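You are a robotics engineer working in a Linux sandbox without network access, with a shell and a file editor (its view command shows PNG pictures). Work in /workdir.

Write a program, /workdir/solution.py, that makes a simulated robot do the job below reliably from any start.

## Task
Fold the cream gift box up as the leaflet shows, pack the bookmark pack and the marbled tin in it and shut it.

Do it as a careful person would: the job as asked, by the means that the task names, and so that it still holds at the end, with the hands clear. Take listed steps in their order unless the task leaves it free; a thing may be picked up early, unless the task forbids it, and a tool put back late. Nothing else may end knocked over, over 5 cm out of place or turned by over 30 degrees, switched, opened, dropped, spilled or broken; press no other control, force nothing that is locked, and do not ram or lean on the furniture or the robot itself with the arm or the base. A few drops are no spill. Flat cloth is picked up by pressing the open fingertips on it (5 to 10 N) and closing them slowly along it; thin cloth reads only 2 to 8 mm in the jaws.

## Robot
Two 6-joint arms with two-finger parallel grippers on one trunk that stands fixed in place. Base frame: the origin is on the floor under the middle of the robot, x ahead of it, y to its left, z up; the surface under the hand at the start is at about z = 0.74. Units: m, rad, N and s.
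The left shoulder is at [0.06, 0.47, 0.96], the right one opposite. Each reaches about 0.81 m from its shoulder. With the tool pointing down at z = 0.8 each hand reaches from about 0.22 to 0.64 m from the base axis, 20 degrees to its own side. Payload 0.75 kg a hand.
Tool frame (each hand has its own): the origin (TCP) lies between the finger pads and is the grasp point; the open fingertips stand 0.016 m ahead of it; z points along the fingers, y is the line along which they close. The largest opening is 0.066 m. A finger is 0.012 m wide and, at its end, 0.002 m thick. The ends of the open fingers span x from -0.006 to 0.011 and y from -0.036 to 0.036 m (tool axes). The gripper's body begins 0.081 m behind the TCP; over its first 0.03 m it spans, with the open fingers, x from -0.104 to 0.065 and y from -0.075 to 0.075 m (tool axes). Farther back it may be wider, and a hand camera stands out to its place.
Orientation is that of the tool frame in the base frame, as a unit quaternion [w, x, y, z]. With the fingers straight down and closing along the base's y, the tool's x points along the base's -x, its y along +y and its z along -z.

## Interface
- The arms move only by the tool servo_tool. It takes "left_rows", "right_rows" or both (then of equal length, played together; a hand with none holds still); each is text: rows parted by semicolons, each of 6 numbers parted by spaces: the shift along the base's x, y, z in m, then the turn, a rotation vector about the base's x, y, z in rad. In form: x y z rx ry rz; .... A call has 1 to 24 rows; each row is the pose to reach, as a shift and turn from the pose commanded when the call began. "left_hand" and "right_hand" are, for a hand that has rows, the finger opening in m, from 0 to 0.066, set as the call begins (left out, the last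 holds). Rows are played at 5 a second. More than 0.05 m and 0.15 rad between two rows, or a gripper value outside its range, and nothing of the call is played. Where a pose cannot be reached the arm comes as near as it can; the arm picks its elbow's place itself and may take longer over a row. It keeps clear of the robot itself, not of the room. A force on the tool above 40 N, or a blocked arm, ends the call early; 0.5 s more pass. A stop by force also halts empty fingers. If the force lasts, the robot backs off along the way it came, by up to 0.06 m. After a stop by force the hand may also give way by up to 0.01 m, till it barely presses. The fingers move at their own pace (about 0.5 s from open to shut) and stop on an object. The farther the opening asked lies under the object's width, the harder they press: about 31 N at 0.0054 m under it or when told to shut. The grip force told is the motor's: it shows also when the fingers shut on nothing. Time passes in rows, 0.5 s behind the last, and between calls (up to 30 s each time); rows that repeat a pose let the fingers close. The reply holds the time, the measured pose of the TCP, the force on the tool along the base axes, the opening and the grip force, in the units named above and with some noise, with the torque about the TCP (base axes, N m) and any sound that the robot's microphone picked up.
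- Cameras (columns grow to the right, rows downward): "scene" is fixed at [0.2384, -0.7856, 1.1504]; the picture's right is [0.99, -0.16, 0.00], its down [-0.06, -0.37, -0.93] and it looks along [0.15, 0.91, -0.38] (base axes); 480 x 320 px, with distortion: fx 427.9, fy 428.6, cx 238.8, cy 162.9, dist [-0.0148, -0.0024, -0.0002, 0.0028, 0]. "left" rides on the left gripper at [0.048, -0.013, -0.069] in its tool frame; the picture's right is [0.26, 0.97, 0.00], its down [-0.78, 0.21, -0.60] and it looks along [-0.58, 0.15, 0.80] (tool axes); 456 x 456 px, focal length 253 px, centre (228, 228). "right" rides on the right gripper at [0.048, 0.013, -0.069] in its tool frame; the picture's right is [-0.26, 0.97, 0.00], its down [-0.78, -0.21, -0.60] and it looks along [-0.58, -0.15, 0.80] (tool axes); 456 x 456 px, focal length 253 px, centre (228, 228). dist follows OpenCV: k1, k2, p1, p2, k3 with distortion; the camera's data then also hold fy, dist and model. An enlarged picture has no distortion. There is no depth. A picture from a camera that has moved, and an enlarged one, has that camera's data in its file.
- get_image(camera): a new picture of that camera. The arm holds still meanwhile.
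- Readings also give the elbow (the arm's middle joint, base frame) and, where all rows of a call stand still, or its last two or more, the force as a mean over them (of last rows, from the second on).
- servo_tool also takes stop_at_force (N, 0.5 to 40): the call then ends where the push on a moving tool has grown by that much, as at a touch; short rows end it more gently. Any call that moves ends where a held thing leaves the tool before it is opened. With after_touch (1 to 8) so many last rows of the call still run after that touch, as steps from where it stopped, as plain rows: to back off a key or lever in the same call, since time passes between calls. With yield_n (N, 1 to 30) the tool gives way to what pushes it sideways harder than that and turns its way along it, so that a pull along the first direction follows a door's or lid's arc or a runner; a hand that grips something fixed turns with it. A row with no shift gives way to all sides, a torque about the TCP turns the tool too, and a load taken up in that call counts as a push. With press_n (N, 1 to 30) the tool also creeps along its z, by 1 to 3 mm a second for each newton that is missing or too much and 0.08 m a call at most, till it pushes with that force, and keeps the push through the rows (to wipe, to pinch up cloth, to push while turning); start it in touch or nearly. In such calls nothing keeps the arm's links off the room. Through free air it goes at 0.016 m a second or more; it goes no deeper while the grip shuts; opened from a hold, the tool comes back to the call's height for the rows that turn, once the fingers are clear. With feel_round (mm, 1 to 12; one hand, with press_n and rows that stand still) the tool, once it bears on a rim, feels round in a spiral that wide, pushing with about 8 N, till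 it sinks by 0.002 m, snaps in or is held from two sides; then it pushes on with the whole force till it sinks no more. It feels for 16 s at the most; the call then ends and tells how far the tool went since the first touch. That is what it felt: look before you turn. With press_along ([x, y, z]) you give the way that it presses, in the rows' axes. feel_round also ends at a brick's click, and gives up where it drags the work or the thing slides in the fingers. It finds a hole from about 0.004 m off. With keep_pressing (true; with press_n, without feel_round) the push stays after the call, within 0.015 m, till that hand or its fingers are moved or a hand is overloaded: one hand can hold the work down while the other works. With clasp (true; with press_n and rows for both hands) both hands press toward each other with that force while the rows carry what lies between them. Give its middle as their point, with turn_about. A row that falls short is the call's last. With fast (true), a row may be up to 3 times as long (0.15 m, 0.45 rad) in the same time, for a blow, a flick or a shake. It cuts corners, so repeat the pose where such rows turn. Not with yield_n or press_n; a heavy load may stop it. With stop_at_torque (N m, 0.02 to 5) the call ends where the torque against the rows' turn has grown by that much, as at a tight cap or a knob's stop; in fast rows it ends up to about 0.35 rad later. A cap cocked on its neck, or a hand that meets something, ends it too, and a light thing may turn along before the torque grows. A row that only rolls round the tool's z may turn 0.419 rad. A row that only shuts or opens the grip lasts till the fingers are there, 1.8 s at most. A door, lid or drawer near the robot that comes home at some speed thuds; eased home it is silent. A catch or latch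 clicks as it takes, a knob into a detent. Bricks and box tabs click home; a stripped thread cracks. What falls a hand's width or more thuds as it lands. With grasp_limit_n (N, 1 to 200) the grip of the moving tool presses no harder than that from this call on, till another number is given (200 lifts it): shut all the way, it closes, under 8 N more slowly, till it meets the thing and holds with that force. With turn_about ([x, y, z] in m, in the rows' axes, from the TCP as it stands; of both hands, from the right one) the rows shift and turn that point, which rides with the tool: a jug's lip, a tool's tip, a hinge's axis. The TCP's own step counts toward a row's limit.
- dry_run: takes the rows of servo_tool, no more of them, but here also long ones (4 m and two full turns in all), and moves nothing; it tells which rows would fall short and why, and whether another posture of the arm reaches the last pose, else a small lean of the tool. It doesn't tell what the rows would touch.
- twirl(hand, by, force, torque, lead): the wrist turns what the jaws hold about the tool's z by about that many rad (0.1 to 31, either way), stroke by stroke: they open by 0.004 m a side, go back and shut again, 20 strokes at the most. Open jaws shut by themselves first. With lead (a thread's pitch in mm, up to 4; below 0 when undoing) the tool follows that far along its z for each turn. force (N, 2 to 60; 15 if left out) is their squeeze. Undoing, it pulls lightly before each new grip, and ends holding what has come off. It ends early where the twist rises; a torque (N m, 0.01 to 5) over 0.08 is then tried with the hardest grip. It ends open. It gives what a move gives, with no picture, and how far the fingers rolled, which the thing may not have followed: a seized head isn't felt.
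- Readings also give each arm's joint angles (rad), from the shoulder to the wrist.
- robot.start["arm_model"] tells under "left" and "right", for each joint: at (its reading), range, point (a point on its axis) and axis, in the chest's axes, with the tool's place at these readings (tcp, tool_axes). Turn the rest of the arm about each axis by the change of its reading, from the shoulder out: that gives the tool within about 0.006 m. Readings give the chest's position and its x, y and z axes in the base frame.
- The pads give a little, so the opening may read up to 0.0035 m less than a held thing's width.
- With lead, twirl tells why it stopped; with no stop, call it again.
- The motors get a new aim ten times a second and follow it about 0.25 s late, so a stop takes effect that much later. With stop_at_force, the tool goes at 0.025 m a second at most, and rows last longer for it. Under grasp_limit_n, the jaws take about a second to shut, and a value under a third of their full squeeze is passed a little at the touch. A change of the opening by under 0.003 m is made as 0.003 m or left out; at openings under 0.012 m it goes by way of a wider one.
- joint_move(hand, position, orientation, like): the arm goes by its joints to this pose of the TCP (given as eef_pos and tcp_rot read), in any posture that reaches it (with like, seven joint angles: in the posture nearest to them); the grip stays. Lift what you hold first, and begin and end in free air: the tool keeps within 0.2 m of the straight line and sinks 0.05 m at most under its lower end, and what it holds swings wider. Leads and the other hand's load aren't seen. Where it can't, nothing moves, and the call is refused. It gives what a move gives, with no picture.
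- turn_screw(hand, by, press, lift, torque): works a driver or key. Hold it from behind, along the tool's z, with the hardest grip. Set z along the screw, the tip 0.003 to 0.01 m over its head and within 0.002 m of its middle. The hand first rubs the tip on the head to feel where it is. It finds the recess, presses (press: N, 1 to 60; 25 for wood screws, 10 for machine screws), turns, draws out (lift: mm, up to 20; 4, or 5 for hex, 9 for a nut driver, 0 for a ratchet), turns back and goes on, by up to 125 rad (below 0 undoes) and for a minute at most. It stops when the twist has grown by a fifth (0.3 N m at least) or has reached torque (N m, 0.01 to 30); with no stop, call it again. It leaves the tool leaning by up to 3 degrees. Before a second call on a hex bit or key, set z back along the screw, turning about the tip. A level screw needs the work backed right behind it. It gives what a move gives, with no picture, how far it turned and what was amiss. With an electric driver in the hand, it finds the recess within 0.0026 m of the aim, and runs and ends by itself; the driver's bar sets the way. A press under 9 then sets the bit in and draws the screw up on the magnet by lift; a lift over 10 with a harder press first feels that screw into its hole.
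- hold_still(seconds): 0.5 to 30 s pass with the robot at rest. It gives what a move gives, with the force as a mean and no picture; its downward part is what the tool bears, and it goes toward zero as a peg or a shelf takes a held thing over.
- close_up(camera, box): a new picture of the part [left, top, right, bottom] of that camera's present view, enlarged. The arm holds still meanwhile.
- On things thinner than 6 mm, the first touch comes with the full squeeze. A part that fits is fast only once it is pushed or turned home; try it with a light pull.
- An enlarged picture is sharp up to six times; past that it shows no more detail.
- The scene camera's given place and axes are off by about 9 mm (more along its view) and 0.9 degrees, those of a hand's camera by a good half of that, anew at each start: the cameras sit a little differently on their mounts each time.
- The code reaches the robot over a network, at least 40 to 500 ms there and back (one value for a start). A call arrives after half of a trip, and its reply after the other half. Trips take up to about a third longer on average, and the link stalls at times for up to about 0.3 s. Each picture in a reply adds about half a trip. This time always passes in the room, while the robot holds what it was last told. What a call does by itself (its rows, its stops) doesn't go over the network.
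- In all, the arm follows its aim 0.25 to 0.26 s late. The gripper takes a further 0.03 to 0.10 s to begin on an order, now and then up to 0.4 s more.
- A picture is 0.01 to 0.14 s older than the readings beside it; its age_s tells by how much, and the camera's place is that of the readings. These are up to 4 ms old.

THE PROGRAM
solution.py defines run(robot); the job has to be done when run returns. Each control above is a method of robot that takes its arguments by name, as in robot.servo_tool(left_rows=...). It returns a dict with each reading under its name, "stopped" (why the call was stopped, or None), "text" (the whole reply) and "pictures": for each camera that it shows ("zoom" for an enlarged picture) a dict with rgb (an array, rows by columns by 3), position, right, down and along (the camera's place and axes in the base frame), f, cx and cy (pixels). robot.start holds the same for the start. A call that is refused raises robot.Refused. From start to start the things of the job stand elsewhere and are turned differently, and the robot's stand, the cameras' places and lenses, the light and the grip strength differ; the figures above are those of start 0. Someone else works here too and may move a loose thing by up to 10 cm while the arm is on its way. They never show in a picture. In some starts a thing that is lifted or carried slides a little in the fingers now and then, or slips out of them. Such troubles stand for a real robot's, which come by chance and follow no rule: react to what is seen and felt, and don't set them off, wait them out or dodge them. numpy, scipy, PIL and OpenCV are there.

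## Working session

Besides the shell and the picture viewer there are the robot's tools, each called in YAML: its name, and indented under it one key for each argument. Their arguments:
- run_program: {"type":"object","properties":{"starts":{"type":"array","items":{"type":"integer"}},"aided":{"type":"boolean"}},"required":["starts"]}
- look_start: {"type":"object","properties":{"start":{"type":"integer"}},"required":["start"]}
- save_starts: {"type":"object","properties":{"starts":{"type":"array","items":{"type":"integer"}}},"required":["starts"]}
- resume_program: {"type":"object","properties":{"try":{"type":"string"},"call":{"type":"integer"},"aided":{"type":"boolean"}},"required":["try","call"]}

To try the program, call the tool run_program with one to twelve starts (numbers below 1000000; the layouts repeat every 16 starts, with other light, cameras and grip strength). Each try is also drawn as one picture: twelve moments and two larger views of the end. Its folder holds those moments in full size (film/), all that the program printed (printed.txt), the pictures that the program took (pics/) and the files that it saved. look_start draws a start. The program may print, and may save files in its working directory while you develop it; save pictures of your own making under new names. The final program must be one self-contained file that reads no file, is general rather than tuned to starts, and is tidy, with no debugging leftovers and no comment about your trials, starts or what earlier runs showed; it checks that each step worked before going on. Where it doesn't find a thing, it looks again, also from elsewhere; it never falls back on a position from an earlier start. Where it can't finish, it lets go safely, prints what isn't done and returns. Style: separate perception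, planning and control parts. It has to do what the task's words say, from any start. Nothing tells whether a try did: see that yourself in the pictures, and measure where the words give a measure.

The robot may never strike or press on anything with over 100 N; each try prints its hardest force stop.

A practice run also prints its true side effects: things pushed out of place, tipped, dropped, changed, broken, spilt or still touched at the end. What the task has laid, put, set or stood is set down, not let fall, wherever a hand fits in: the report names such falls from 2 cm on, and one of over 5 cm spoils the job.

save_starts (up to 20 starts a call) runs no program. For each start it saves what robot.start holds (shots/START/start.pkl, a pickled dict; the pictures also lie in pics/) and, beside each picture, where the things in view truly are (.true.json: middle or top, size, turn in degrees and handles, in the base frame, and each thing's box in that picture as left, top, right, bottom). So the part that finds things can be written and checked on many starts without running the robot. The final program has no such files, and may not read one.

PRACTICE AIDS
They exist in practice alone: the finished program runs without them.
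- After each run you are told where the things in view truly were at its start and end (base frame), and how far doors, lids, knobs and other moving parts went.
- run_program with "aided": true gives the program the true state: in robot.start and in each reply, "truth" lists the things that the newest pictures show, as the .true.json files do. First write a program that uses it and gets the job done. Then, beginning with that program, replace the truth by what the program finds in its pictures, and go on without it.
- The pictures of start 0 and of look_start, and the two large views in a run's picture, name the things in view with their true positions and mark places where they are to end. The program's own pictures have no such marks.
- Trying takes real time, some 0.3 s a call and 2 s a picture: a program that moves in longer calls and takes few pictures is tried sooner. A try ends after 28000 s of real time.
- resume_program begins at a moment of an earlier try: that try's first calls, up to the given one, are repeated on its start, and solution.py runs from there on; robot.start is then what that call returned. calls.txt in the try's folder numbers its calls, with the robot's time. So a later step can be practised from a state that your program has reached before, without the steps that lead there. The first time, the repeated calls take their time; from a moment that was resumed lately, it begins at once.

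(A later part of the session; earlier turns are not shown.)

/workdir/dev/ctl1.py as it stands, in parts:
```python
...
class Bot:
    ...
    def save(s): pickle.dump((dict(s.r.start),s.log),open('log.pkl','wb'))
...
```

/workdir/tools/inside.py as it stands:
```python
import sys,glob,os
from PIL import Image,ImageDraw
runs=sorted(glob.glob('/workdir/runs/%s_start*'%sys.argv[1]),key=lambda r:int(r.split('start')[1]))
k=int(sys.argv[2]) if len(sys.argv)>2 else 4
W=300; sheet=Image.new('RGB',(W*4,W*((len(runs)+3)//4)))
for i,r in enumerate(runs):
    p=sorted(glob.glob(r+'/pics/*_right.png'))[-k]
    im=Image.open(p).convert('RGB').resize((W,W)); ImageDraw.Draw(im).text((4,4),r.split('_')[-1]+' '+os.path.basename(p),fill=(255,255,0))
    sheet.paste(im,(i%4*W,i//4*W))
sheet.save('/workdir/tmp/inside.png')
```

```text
truly, parts that move: cream gift box inner wall turns from 90 (shut) to 0 (open) degrees: 0 at the start, -1.2 to 109.3 on the way, 95 at the end; cream gift box wall top turns from 90 (shut) to 0 (open) degrees: -0 at the start, -0.1 to 98.4 on the way, 84 at the end; cream gift box front wall turns from 90 (shut) to 0 (open) degrees: -0 at the start, -0.2 to 91.2 on the way, 89.4 at the end; cream gift box left front ear turns from 90 (shut) to 0 (open) degrees: -0 at the start, -18 to 151.2 on the way, 89.6 at the end; cream gift box right front ear turns from 90 (shut) to 0 (open) degrees: -0 at the start, -19.9 to 147.8 on the way, 89.6 at the end; cream gift box left side turns from 90 (shut) to 0 (open) degrees: 0 at the start, 0 to 142.5 on the way, 89.6 at the end; cream gift box left back ear turns from 90 (shut) to 0 (open) degrees: 0 at the start, -18 to 162.8 on the way, 89.6 at the end; cream gift box back wall turns from 90 (shut) to 0 (open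) degrees: -0 at the start, -6.7 to 90.5 on the way, 87.4 at the end
Trouble: the bookmark pack has moved
The box is folded, packed and shut.

start 172: the program ran to its end; ended at 1037 s after 525 calls; force stops 0; side effects: none; picture: runs/104_start172/film.png
truly, at the start (base frame, m): cream gift box middle [0.387, 0.029, 0.741], turned 2.0 degrees; bookmark pack middle [0.295, -0.261, 0.749], turned -161.0 degrees; cream gift box inside top [0.387, 0.031, 0.743], turned 2.0 degrees; marbled tin middle [0.39, -0.251, 0.75], turned 44.0 degrees; cream gift box back wall middle [0.384, 0.119, 0.741], turned to -0.0 degrees (shut 90.0, open 0.0); cream gift box left back ear middle [0.269, 0.115, 0.741], turned to 0.0 degrees (shut 90.0, open 0.0); cream gift box left side middle [0.272, 0.026, 0.741], turned to 0.0 degrees (shut 90.0, open 0.0); cream gift box lid middle [0.382, 0.204, 0.741], turned to -0.0 degrees (shut 90.0, open 0.0); cream gift box left lid wing middle [0.277, 0.204, 0.741], turned to 0.0 degrees (shut 90.0, open 0.0); cream gift box right back ear middle [0.499, 0.122, 0.741], turned to 0.0 degrees (shut 90.0, open 0.0); cream gift box front wall middle [0.389, -0.061, 0.741], turned to -0.0 degrees (shut 90.0, open 0.0); cream gift box right side middle [0.502, 0.032, 0.741], turned to 0.0 degrees (shut 90.0, open 0.0); cream gift box left front ear middle [0.274, -0.067, 0.741], turned to -0.0 degrees (shut 90.0, open 0.0); cream gift box inner wall middle [0.391, -0.115, 0.741], turned to 0.0 degrees (shut 90.0, open 0.0); cream gift box right lid wing middle [0.486, 0.21, 0.741], turned to 0.0 degrees (shut 90.0, open 0.0); cream gift box wall top middle [0.39, -0.088, 0.741], turned to -0.0 degrees (shut 90.0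, open 0.0)
truly, at the end (base frame, m): cream gift box middle [0.387, -0.024, 0.741], turned -2.0 degrees; bookmark pack middle [0.354, -0.024, 0.752], turned 179.0 degrees; cream gift box inside top [0.387, -0.022, 0.743], turned -2.0 degrees; marbled tin middle [0.419, -0.023, 0.753], turned 74.0 degrees; cream gift box wall top middle [0.385, -0.087, 0.789], turned to 83.4 degrees (shut 90.0, open 0.0); cream gift box front wall middle [0.385, -0.09, 0.765], turned to 89.4 degrees (shut 90.0, open 0.0); cream gift box inner wall middle [0.385, -0.083, 0.766], turned to 95.7 degrees (shut 90.0, open 0.0); cream gift box lid flap middle [0.385, -0.079, 0.764], turned to 84.7 degrees (shut 90.0, open 0.0); cream gift box right front ear middle [0.448, -0.089, 0.765], turned to 89.6 degrees (shut 90.0, open 0.0); cream gift box left back ear middle [0.323, 0.041, 0.765], turned to 89.8 degrees (shut 90.0, open 0.0); cream gift box back wall middle [0.389, 0.044, 0.765], turned to 87.5 degrees (shut 90.0, open 0.0); cream gift box lid middle [0.387, -0.017, 0.786], turned to 94.9 degrees (shut 90.0, open 0.0); cream gift box left side middle [0.295, -0.021, 0.765], turned to 89.6 degrees (shut 90.0, open 0.0); cream gift box left lid wing middle [0.3, -0.016, 0.768], turned to 89.3 degrees (shut 90.0, open 0.0); cream gift box right back ear middle [0.454, 0.038, 0.765], turned to 89.7 degrees (shut 90.0, open 0.0); cream gift box right lid wing middle [0.472, -0.021, 0.768], turned to 94.9 degrees (shut 90.0, open 0.0)
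truly, parts that move: cream gift box back wall turns from 90 (shut) to 0 (open) degrees: -0 at the start, -8.5 to 90.6 on the way, 87.5 at the end; cream gift box left back ear turns from 90 (shut) to 0 (open) degrees: 0 at the start, -27.9 to 162.6 on the way, 89.8 at the end; cream gift box left side turns from 90 (shut) to 0 (open) degrees: 0 at the start, 0 to 146.6 on the way, 89.6 at the end; cream gift box lid turns from 90 (shut) to 0 (open) degrees: -0 at the start, -0.3 to 94.9 on the way, 94.9 at the end; cream gift box left lid wing turns from 90 (shut) to 0 (open) degrees: 0 at the start, 0 to 161.9 on the way, 89.3 at the end; cream gift box right back ear turns from 90 (shut) to 0 (open) degrees: 0 at the start, -24.7 to 155.8 on the way, 89.7 at the end; cream gift box front wall turns from 90 (shut) to 0 (open) degrees: -0 at the start, -0.2 to 90.6 on the way, 89.4 at the end; cream gift box right side turns from 90 (shut) to 0 (open) degrees: 0 at the start, 0 to 145.1 on the way, 89.6 at the end
The box is folded, packed and shut.

start 173: the program ran to its end; ended at 1124 s after 580 calls; force stops 1, the hardest at 40 N; side effects: none; picture: runs/104_start173/film.png
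truly, at the start (base frame, m): cream gift box middle [0.53, 0.281, 0.741], turned -38.0 degrees; bookmark pack middle [0.529, -0.024, 0.749], turned 117.0 degrees; cream gift box inside top [0.531, 0.282, 0.743], turned -38.0 degrees; marbled tin middle [0.366, 0.04, 0.75], turned -156.0 degrees; cream gift box left front ear middle [0.382, 0.279, 0.741], turned to -0.0 degrees (shut 90.0, open 0.0); cream gift box left side middle [0.439, 0.352, 0.741], turned to 0.0 degrees (shut 90.0, open 0.0); cream gift box wall top middle [0.457, 0.188, 0.741], turned to -0.0 degrees (shut 90.0, open 0.0); cream gift box front wall middle [0.474, 0.21, 0.741], turned to -0.0 degrees (shut 90.0, open 0.0); cream gift box inner wall middle [0.441, 0.168, 0.741], turned to 0.0 degrees (shut 90.0, open 0.0); cream gift box left back ear middle [0.494, 0.422, 0.741], turned to 0.0 degrees (shut 90.0, open 0.0); cream gift box right front ear middle [0.563, 0.137, 0.741], turned to -0.0 degrees (shut 90.0, open 0.0); cream gift box back wall middle [0.585, 0.352, 0.741], turned to -0.0 degrees (shut 90.0, open 0.0); cream gift box right side middle [0.62, 0.21, 0.741], turned to 0.0 degrees (shut 90.0, open 0.0); cream gift box left lid wing middle [0.557, 0.485, 0.741], turned to 0.0 degrees (shut 90.0, open 0.0); cream gift box lid middle [0.638, 0.419, 0.741], turned to -0.0 degrees (shut 90.0, open 0.0); cream gift box right back ear middle [0.675, 0.28, 0.741], turned to 0.0 degrees (shut 90.0, open 0.0)
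truly, at the end (base frame, m): cream gift box middle [0.382, -0.028, 0.741], turned -6.0 degrees; bookmark pack middle [0.347, -0.021, 0.752], turned 174.0 degrees; cream gift box inside top [0.382, -0.026, 0.743], turned -6.0 degrees; cream gift box wall top middle [0.375, -0.091, 0.789], turned to 82.4 degrees (shut 90.0, open 0.0); cream gift box front wall middle [0.375, -0.094, 0.765], turned to 89.4 degrees (shut 90.0, open 0.0); cream gift box inner wall middle [0.376, -0.087, 0.766], turned to 96.6 degrees (shut 90.0, open 0.0); cream gift box left front ear middle [0.313, -0.085, 0.765], turned to 89.6 degrees (shut 90.0, open 0.0); cream gift box lid flap middle [0.376, -0.083, 0.769], turned to 86.8 degrees (shut 90.0, open 0.0); cream gift box right front ear middle [0.438, -0.097, 0.765], turned to 89.6 degrees (shut 90.0, open 0.0); cream gift box left back ear middle [0.323, 0.042, 0.765], turned to 89.5 degrees (shut 90.0, open 0.0); cream gift box back wall middle [0.388, 0.04, 0.765], turned to 87.3 degrees (shut 90.0, open 0.0); cream gift box lid middle [0.382, -0.021, 0.788], turned to 92.8 degrees (shut 90.0, open 0.0); cream gift box left lid wing middle [0.295, -0.015, 0.771], turned to 88.8 degrees (shut 90.0, open 0.0); cream gift box left side middle [0.29, -0.019, 0.765], turned to 89.2 degrees (shut 90.0, open 0.0); cream gift box right back ear middle [0.453, 0.029, 0.765], turned to 89.5 degrees (shut 90.0, open 0.0); cream gift box right lid wing middle [0.467, -0.032, 0.771], turned to 95.8 degrees (shut 90.0, open 0.0)
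truly, parts that move: cream gift box left front ear turns from 90 (shut) to 0 (open) degrees: -0 at the start, -27.9 to 151.9 on the way, 89.6 at the end; cream gift box left side turns from 90 (shut) to 0 (open) degrees: 0 at the start, -0.1 to 146.2 on the way, 89.2 at the end; cream gift box wall top turns from 90 (shut) to 0 (open) degrees: -0 at the start, -0.1 to 98.3 on the way, 82.4 at the end; cream gift box front wall turns from 90 (shut) to 0 (open) degrees: -0 at the start, -0.2 to 91 on the way, 89.4 at the end; cream gift box inner wall turns from 90 (shut) to 0 (open) degrees: 0 at the start, -1.4 to 108.2 on the way, 96.6 at the end; cream gift box left back ear turns from 90 (shut) to 0 (open) degrees: 0 at the start, -27.9 to 162.8 on the way, 89.5 at the end; cream gift box right front ear turns from 90 (shut) to 0 (open) degrees: -0 at the start, -21.5 to 148.9 on the way, 89.6 at the end; cream gift box back wall turns from 90 (shut) to 0 (open) degrees: -0 at the start, -8.9 to 90.5 on the way, 87.3 at the end
Trouble: the tin cannot be made out
Trouble: stopped in row 3 (left hand): the force on the tool passed its limit at 40 N (the readings are from after the stop); the commanded pose is now the measured one
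The box is folded, packed and shut.

start 174: the program ran to its end; ended at 928 s after 569 calls; force stops 0; side effects: none; picture: runs/104_start174/film.png
truly, at the start (base frame, m): cream gift box middle [0.401, 0.061, 0.741], turned 3.0 degrees; bookmark pack middle [0.429, -0.28, 0.749], turned 19.0 degrees; cream gift box inside top [0.401, 0.063, 0.743], turned 3.0 degrees; marbled tin middle [0.334, -0.26, 0.75], turned -5.0 degrees; cream gift box left side middle [0.286, 0.054, 0.741], turned to 0.0 degrees (shut 90.0, open 0.0); cream gift box left back ear middle [0.281, 0.144, 0.741], turned to 0.0 degrees (shut 90.0, open 0.0); cream gift box back wall middle [0.396, 0.151, 0.741], turned to -0.0 degrees (shut 90.0, open 0.0); cream gift box inner wall middle [0.41, -0.082, 0.741], turned to 0.0 degrees (shut 90.0, open 0.0); cream gift box left front ear middle [0.292, -0.038, 0.741], turned to -0.0 degrees (shut 90.0, open 0.0); cream gift box front wall middle [0.406, -0.029, 0.741], turned to -0.0 degrees (shut 90.0, open 0.0); cream gift box wall top middle [0.408, -0.056, 0.741], turned to -0.0 degrees (shut 90.0, open 0.0); cream gift box left lid wing middle [0.287, 0.233, 0.741], turned to 0.0 degrees (shut 90.0, open 0.0); cream gift box lid middle [0.391, 0.236, 0.741], turned to -0.0 degrees (shut 90.0, open 0.0); cream gift box right side middle [0.516, 0.068, 0.741], turned to 0.0 degrees (shut 90.0, open 0.0); cream gift box right back ear middle [0.511, 0.157, 0.741], turned to 0.0 degrees (shut 90.0, open 0.0); cream gift box right front ear middle [0.521, -0.025, 0.741], turned to -0.0 degrees (shut 90.0, open 0.0)
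truly, at the end (base frame, m): cream gift box middle [0.391, 0.022, 0.741], turned 3.0 degrees; cream gift box inside top [0.39, 0.024, 0.743], turned 3.0 degrees; cream gift box left back ear middle [0.322, 0.082, 0.765], turned to 89.9 degrees (shut 90.0, open 0.0); cream gift box back wall middle [0.387, 0.09, 0.765], turned to 87.6 degrees (shut 90.0, open 0.0); cream gift box right back ear middle [0.452, 0.089, 0.765], turned to 89.8 degrees (shut 90.0, open 0.0); cream gift box wall top middle [0.394, -0.041, 0.789], turned to 81.8 degrees (shut 90.0, open 0.0); cream gift box lid middle [0.39, 0.029, 0.785], turned to 95.3 degrees (shut 90.0, open 0.0); cream gift box front wall middle [0.394, -0.045, 0.765], turned to 89.4 degrees (shut 90.0, open 0.0); cream gift box inner wall middle [0.394, -0.038, 0.766], turned to 97.3 degrees (shut 90.0, open 0.0); cream gift box left lid wing middle [0.304, 0.022, 0.768], turned to 90.6 degrees (shut 90.0, open 0.0); cream gift box lid flap middle [0.393, -0.033, 0.763], turned to 84.3 degrees (shut 90.0, open 0.0); cream gift box left side middle [0.299, 0.017, 0.765], turned to 89.7 degrees (shut 90.0, open 0.0); cream gift box right front ear middle [0.456, -0.038, 0.765], turned to 89.6 degrees (shut 90.0, open 0.0); cream gift box right lid wing middle [0.475, 0.032, 0.768], turned to 95.7 degrees (shut 90.0, open 0.0); cream gift box right side middle [0.482, 0.027, 0.765], turned to 89.7 degrees (shut 90.0, open 0.0)
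truly, parts that move: cream gift box left side turns from 90 (shut) to 0 (open) degrees: 0 at the start, 0 to 142.7 on the way, 89.7 at the end; cream gift box left back ear turns from 90 (shut) to 0 (open) degrees: 0 at the start, -18.4 to 163.4 on the way, 89.9 at the end; cream gift box back wall turns from 90 (shut) to 0 (open) degrees: -0 at the start, -8.6 to 90.5 on the way, 87.6 at the end; cream gift box inner wall turns from 90 (shut) to 0 (open) degrees: 0 at the start, -1.2 to 108.5 on the way, 97.3 at the end; cream gift box left front ear turns from 90 (shut) to 0 (open) degrees: -0 at the start, -18.4 to 153.3 on the way, 89.6 at the end; cream gift box front wall turns from 90 (shut) to 0 (open) degrees: -0 at the start, -0.7 to 92.3 on the way, 89.4 at the end; cream gift box wall top turns from 90 (shut) to 0 (open) degrees: -0 at the start, -0 to 98.4 on the way, 81.8 at the end; cream gift box left lid wing turns from 90 (shut) to 0 (open) degrees: 0 at the start, 0 to 162.6 on the way, 90.6 at the end
Trouble: the front wall is not between the fingers
The box is folded, packed and shut.

start 175: the program ran to its end; ended at 831 s after 523 calls; force stops 0; side effects: none; picture: runs/104_start175/film.png
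truly, at the start (base frame, m): cream gift box middle [0.318, -0.036, 0.741], turned -26.0 degrees; bookmark pack middle [0.537, -0.243, 0.749], turned -124.0 degrees; cream gift box inside top [0.319, -0.034, 0.743], turned -26.0 degrees; marbled tin middle [0.398, -0.278, 0.75], turned -24.0 degrees; cream gift box left side middle [0.214, 0.014, 0.741], turned to 0.0 degrees (shut 90.0, open 0.0); cream gift box back wall middle [0.357, 0.046, 0.741], turned to -0.0 degrees (shut 90.0, open 0.0); cream gift box left back ear middle [0.254, 0.095, 0.741], turned to 0.0 degrees (shut 90.0, open 0.0); cream gift box front wall middle [0.279, -0.117, 0.741], turned to -0.0 degrees (shut 90.0, open 0.0); cream gift box wall top middle [0.267, -0.141, 0.741], turned to -0.0 degrees (shut 90.0, open 0.0); cream gift box right front ear middle [0.382, -0.169, 0.741], turned to -0.0 degrees (shut 90.0, open 0.0); cream gift box right side middle [0.422, -0.086, 0.741], turned to 0.0 degrees (shut 90.0, open 0.0); cream gift box lid middle [0.394, 0.122, 0.741], turned to -0.0 degrees (shut 90.0, open 0.0); cream gift box inner wall middle [0.256, -0.165, 0.741], turned to 0.0 degrees (shut 90.0, open 0.0); cream gift box left lid wing middle [0.301, 0.17, 0.741], turned to 0.0 degrees (shut 90.0, open 0.0); cream gift box right back ear middle [0.461, -0.005, 0.741], turned to 0.0 degrees (shut 90.0, open 0.0); cream gift box right lid wing middle [0.49, 0.079, 0.741], turned to 0.0 degrees (shut 90.0, open 0.0)
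truly, at the end (base frame, m): cream gift box middle [0.375, -0.018, 0.741], turned -3.0 degrees; bookmark pack middle [0.341, -0.016, 0.752], turned -3.0 degrees; cream gift box inside top [0.375, -0.017, 0.743], turned -3.0 degrees; marbled tin middle [0.41, -0.017, 0.753], turned 16.0 degrees; cream gift box wall top middle [0.372, -0.082, 0.789], turned to 83.2 degrees (shut 90.0, open 0.0); cream gift box front wall middle [0.372, -0.085, 0.765], turned to 89.4 degrees (shut 90.0, open 0.0); cream gift box inner wall middle [0.372, -0.078, 0.766], turned to 95.8 degrees (shut 90.0, open 0.0); cream gift box lid flap middle [0.372, -0.073, 0.763], turned to 84.2 degrees (shut 90.0, open 0.0); cream gift box left back ear middle [0.313, 0.048, 0.765], turned to 89.8 degrees (shut 90.0, open 0.0); cream gift box back wall middle [0.378, 0.049, 0.765], turned to 87.6 degrees (shut 90.0, open 0.0); cream gift box lid middle [0.375, -0.011, 0.785], turned to 95.5 degrees (shut 90.0, open 0.0); cream gift box right back ear middle [0.443, 0.042, 0.765], turned to 89.8 degrees (shut 90.0, open 0.0); cream gift box left side middle [0.283, -0.014, 0.765], turned to 89.7 degrees (shut 90.0, open 0.0); cream gift box left lid wing middle [0.288, -0.009, 0.768], turned to 89.1 degrees (shut 90.0, open 0.0); cream gift box right side middle [0.466, -0.022, 0.765], turned to 89.7 degrees (shut 90.0, open 0.0); cream gift box right lid wing middle [0.461, -0.017, 0.768], turned to 93.2 degrees (shut 90.0, open 0.0)
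truly, parts that move: cream gift box left side turns from 90 (shut) to 0 (open) degrees: 0 at the start, 0 to 144.6 on the way, 89.7 at the end; cream gift box back wall turns from 90 (shut) to 0 (open) degrees: -0 at the start, -8.9 to 90.6 on the way, 87.6 at the end; cream gift box left back ear turns from 90 (shut) to 0 (open) degrees: 0 at the start, -23.7 to 162.5 on the way, 89.8 at the end; cream gift box front wall turns from 90 (shut) to 0 (open) degrees: -0 at the start, -0.2 to 90.9 on the way, 89.4 at the end; cream gift box wall top turns from 90 (shut) to 0 (open) degrees: -0 at the start, -0.1 to 98.3 on the way, 83.2 at the end; cream gift box right front ear turns from 90 (shut) to 0 (open) degrees: -0 at the start, -30 to 148.4 on the way, 89.6 at the end; cream gift box right side turns from 90 (shut) to 0 (open) degrees: 0 at the start, 0 to 147.1 on the way, 89.7 at the end; cream gift box lid turns from 90 (shut) to 0 (open) degrees: -0 at the start, -0.1 to 95.5 on the way, 95.5 at the end
Trouble: the tin has moved
The box is folded, packed and shut.
```

```bash
cd /workdir; grep -n "does not show" -B14 -A8 src/f_watch.py; grep -n "def look" -A48 src/f_watch.py; ls runs/104_start165/pics | tail -60 | grep png | tr '\n' ' '; grep -n get_image runs/104_start165/calls.txt | tail -42 | tr '\n' ';'; python3 tools/inside.py 104 4
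```

```text
79:    def look(self, hand, thing, searches=(NEAR,), load=None, guesses=({},)):
80-        """Fits a thing to a new picture, searching as widely as need be. Tells whether it showed.
81-        `load` is an item in the hand. Each of the `guesses` gives angles that creases may have."""
82-        shot = self.shoot(hand)
83-        view = self.view(shot, thing)
84-        if load:
85-            pose = self.arms[hand].pose
86-            ends = np.outer(np.linspace(-.5, .5, 5), (load.length - load.width) * pose.turn[:, 0])
87-            view.hide_balls(pose.tcp + ends, np.full(5, .75 * load.width))
88-        fits = []
89-        for span, turn_span in searches:
90-            fits += [locate(thing.supposing(guess, (span, turn_span) != NEAR), view, span,
91-                            turn_span * (1 if thing.creases else 3), self.others(thing)) for guess in guesses]
92-            fit = max(fits, key=quality)
93-            if quality(fit) >= thing.least_quality and span > thing.doubts[0]:
94-                break
95-        if not self._adopt(thing, fit):
96-            return False
97-        self.arms[hand].eye.settle(shot.joints, fit.camera)
98-        return True
99-
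100-    def slip_in_hand(self, hand, item, yaw, grip_height):
101-        """Looks by how much an item in the hand lies off the middle of the fingers."""
102-        tip, held = self.arms[hand].pose.tip, copy.copy(item)
103-        held.values, held.doubts, held.level = np.r_[tip[:2], yaw], np.full(3, 100.), tip[2] - TABLE - grip_height
104-        view = self.view(self.shoot(hand), held)
105-        view.shrink(3)
106-        fit = locate(held, view, 18, 6, self.others(item))
107-        slip = fit.values - fit.camera.position + view.camera.position - tip
108-        return slip * [1, 1, 0] * (quality(fit) > .4)
109-
110-    def _adopt(self, thing, fit):
111-        if quality(fit) < thing.least_quality:
112-            return False
113-        thing.values = fit.values
114-        thing.doubts = np.maximum(fit.doubts, np.r_[AT_REST, np.where(fit.values[3:] > 3, 2, .5)])
115-        if thing not in self.known:
116-            self.known.append(thing)
117-        return True
118-
119-
680_right.png 682_right.png 695_right.png 698_right.png 705_right.png 707_right.png 720_right.png 723_right.png 729_right.png 731_right.png 745_right.png 748_right.png 754_right.png 756_right.png 769_right.png 772_right.png 779_right.png 781_right.png 794_right.png 797_right.png 803_right.png 805_right.png 819_right.png 822_right.png 828_right.png 830_right.png 843_right.png 846_right.png 852_right.png 854_right.png 551:551 917.7 s get_image;553:553 921.0 s get_image;566:566 944.0 s get_image;569:569 947.5 s get_image;575:575 957.7 s get_image;577:577 961.1 s get_image;590:590 983.1 s get_image;593:593 986.7 s get_image;599:599 996.5 s get_image;601:601 999.8 s get_image;614:614 1022.5 s get_image;617:617 1026.0 s get_image;623:623 1036.2 s get_image;625:625 1039.6 s get_image;638:638 1062.3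 s get_image;641:641 1065.8 s get_image;647:647 1075.7 s get_image;649:649 1078.9 s get_image;662:662 1101.0 s get_image;665:665 1104.5 s get_image;671:671 1114.3 s get_image;673:673 1117.6 s get_image;686:686 1140.5 s get_image;689:689 1144.1 s get_image;695:695 1154.3 s get_image;697:697 1157.5 s get_image;710:710 1180.1 s get_image;713:713 1183.6 s get_image;719:719 1194.0 s get_image;721:721 1197.2 s get_image;734:734 1219.3 s get_image;737:737 1222.8 s get_image;743:743 1232.9 s get_image;745:745 1236.1 s get_image;758:758 1258.2 s get_image;761:761 1261.7 s get_image;767:767 1271.9 s get_image;769:769 1275.1 s get_image;782:782 1297.0 s get_image;785:785 1300.7 s get_image;791:791 1311.0 s get_image;793:793 1314.0 s get_image;
```

View /workdir/runs/104_start165/film.png

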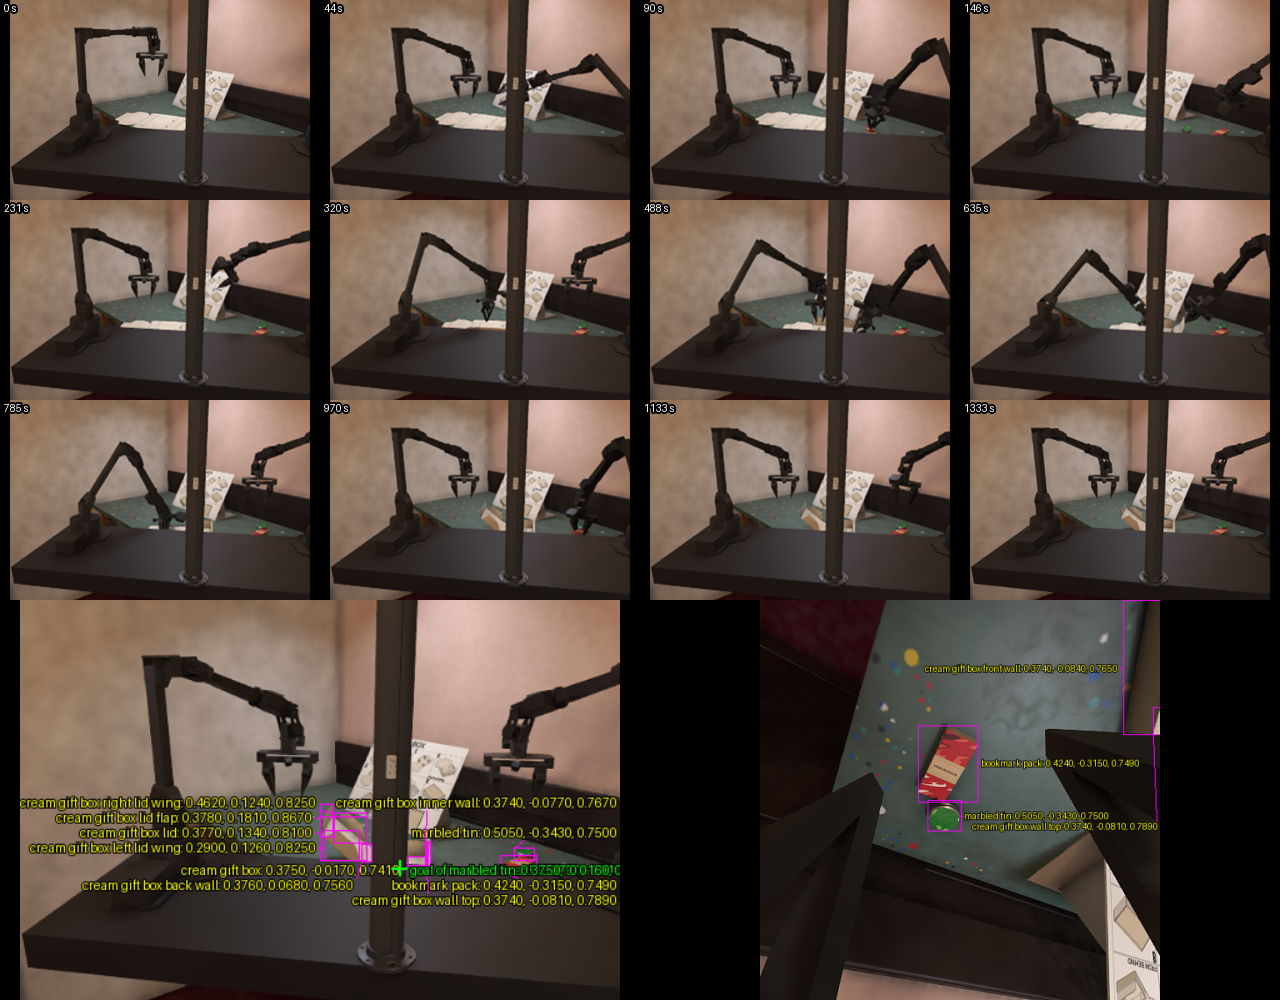

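```bash
cd /workdir && grep -n "def _look_past" -A14 solution.py; cmp solution.py tmp/solution_104.py && echo SAME; python3 -c "
from PIL import Image
n=['843','846','852','854']
im=Image.new('RGB',(4*360,360))
for i,k in enumerate(n): im.paste(Image.open('runs/104_start165/pics/%s_right.png'%k).resize((360,360)),(360*i,0))
im.save('tmp/f165.png')"
```

```text
2168:    def _look_past(self, item, put):
2169-        """Looks how the box lies under the item in the hand."""
2170-        for height in (0, 70):
2171-            if height:
2172-                self.trace('right', [put.raised(CLEARANCE + height)], carrying=True)
2173-            if self.watch.look('right', self.box, (NEAR, MOVED), item):
2174-                return
2175-        raise Trouble('the box does not show')
2176-
2177-    def _set_down(self, goal, thing):
2178-        """Lowers the item in the hand to an aim in the frame of `thing`, and lets it go."""
2179-        trace = lambda aims, opening=None, **settings: self.trace('right', aims, opening, thing, **settings)
2180-        trace([goal.raised(height) for height in (CLEARANCE - goal.tip[2], 35)], lead=.8, carrying=True)
2181-        trace([goal.raised(12), goal.raised(-1)], step=12, lead=0, carrying=True)
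2182-        trace([goal, goal, goal.raised(HOVER + 10)], self.arms['right'].opening + 12, squeeze=FULL_SQUEEZE, lead=0)
SAME
```

View /workdir/tmp/f165.png

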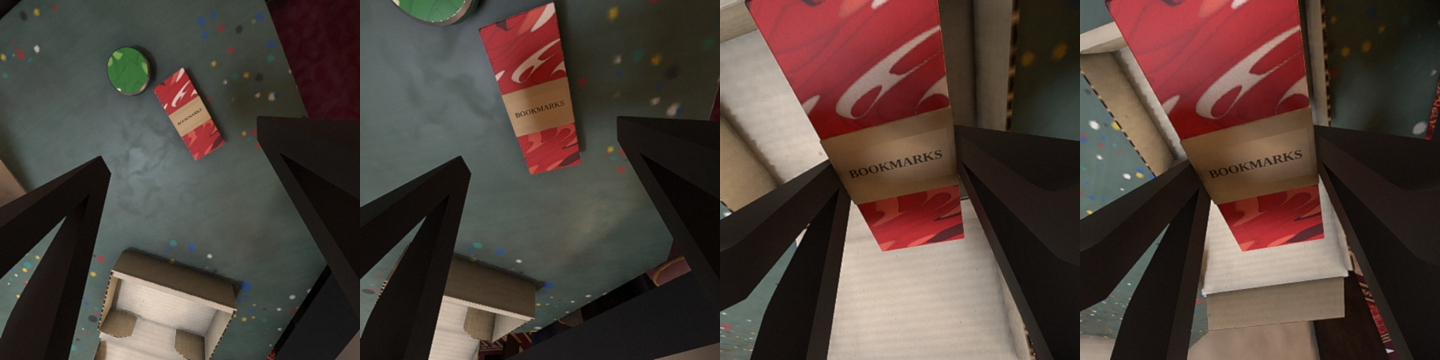

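View /workdir/tmp/inside.png

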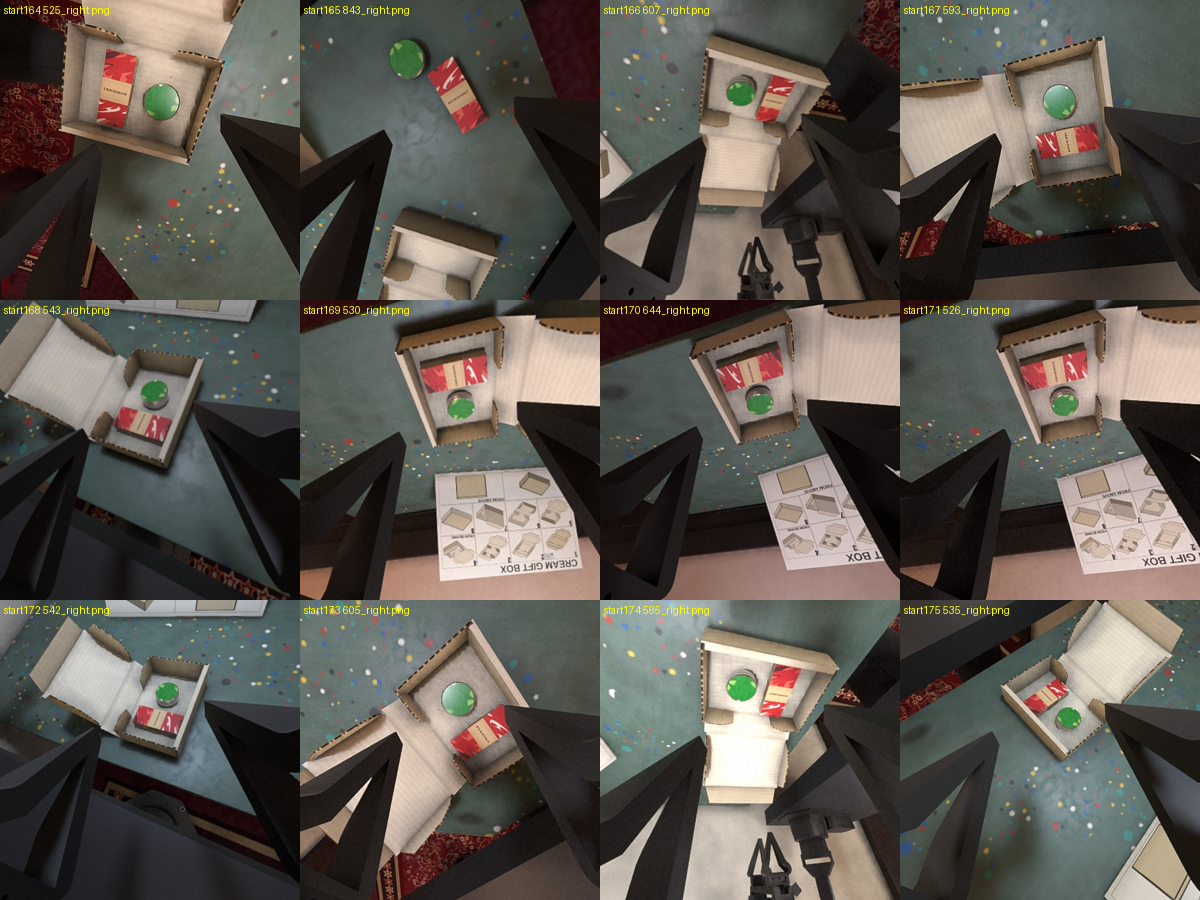

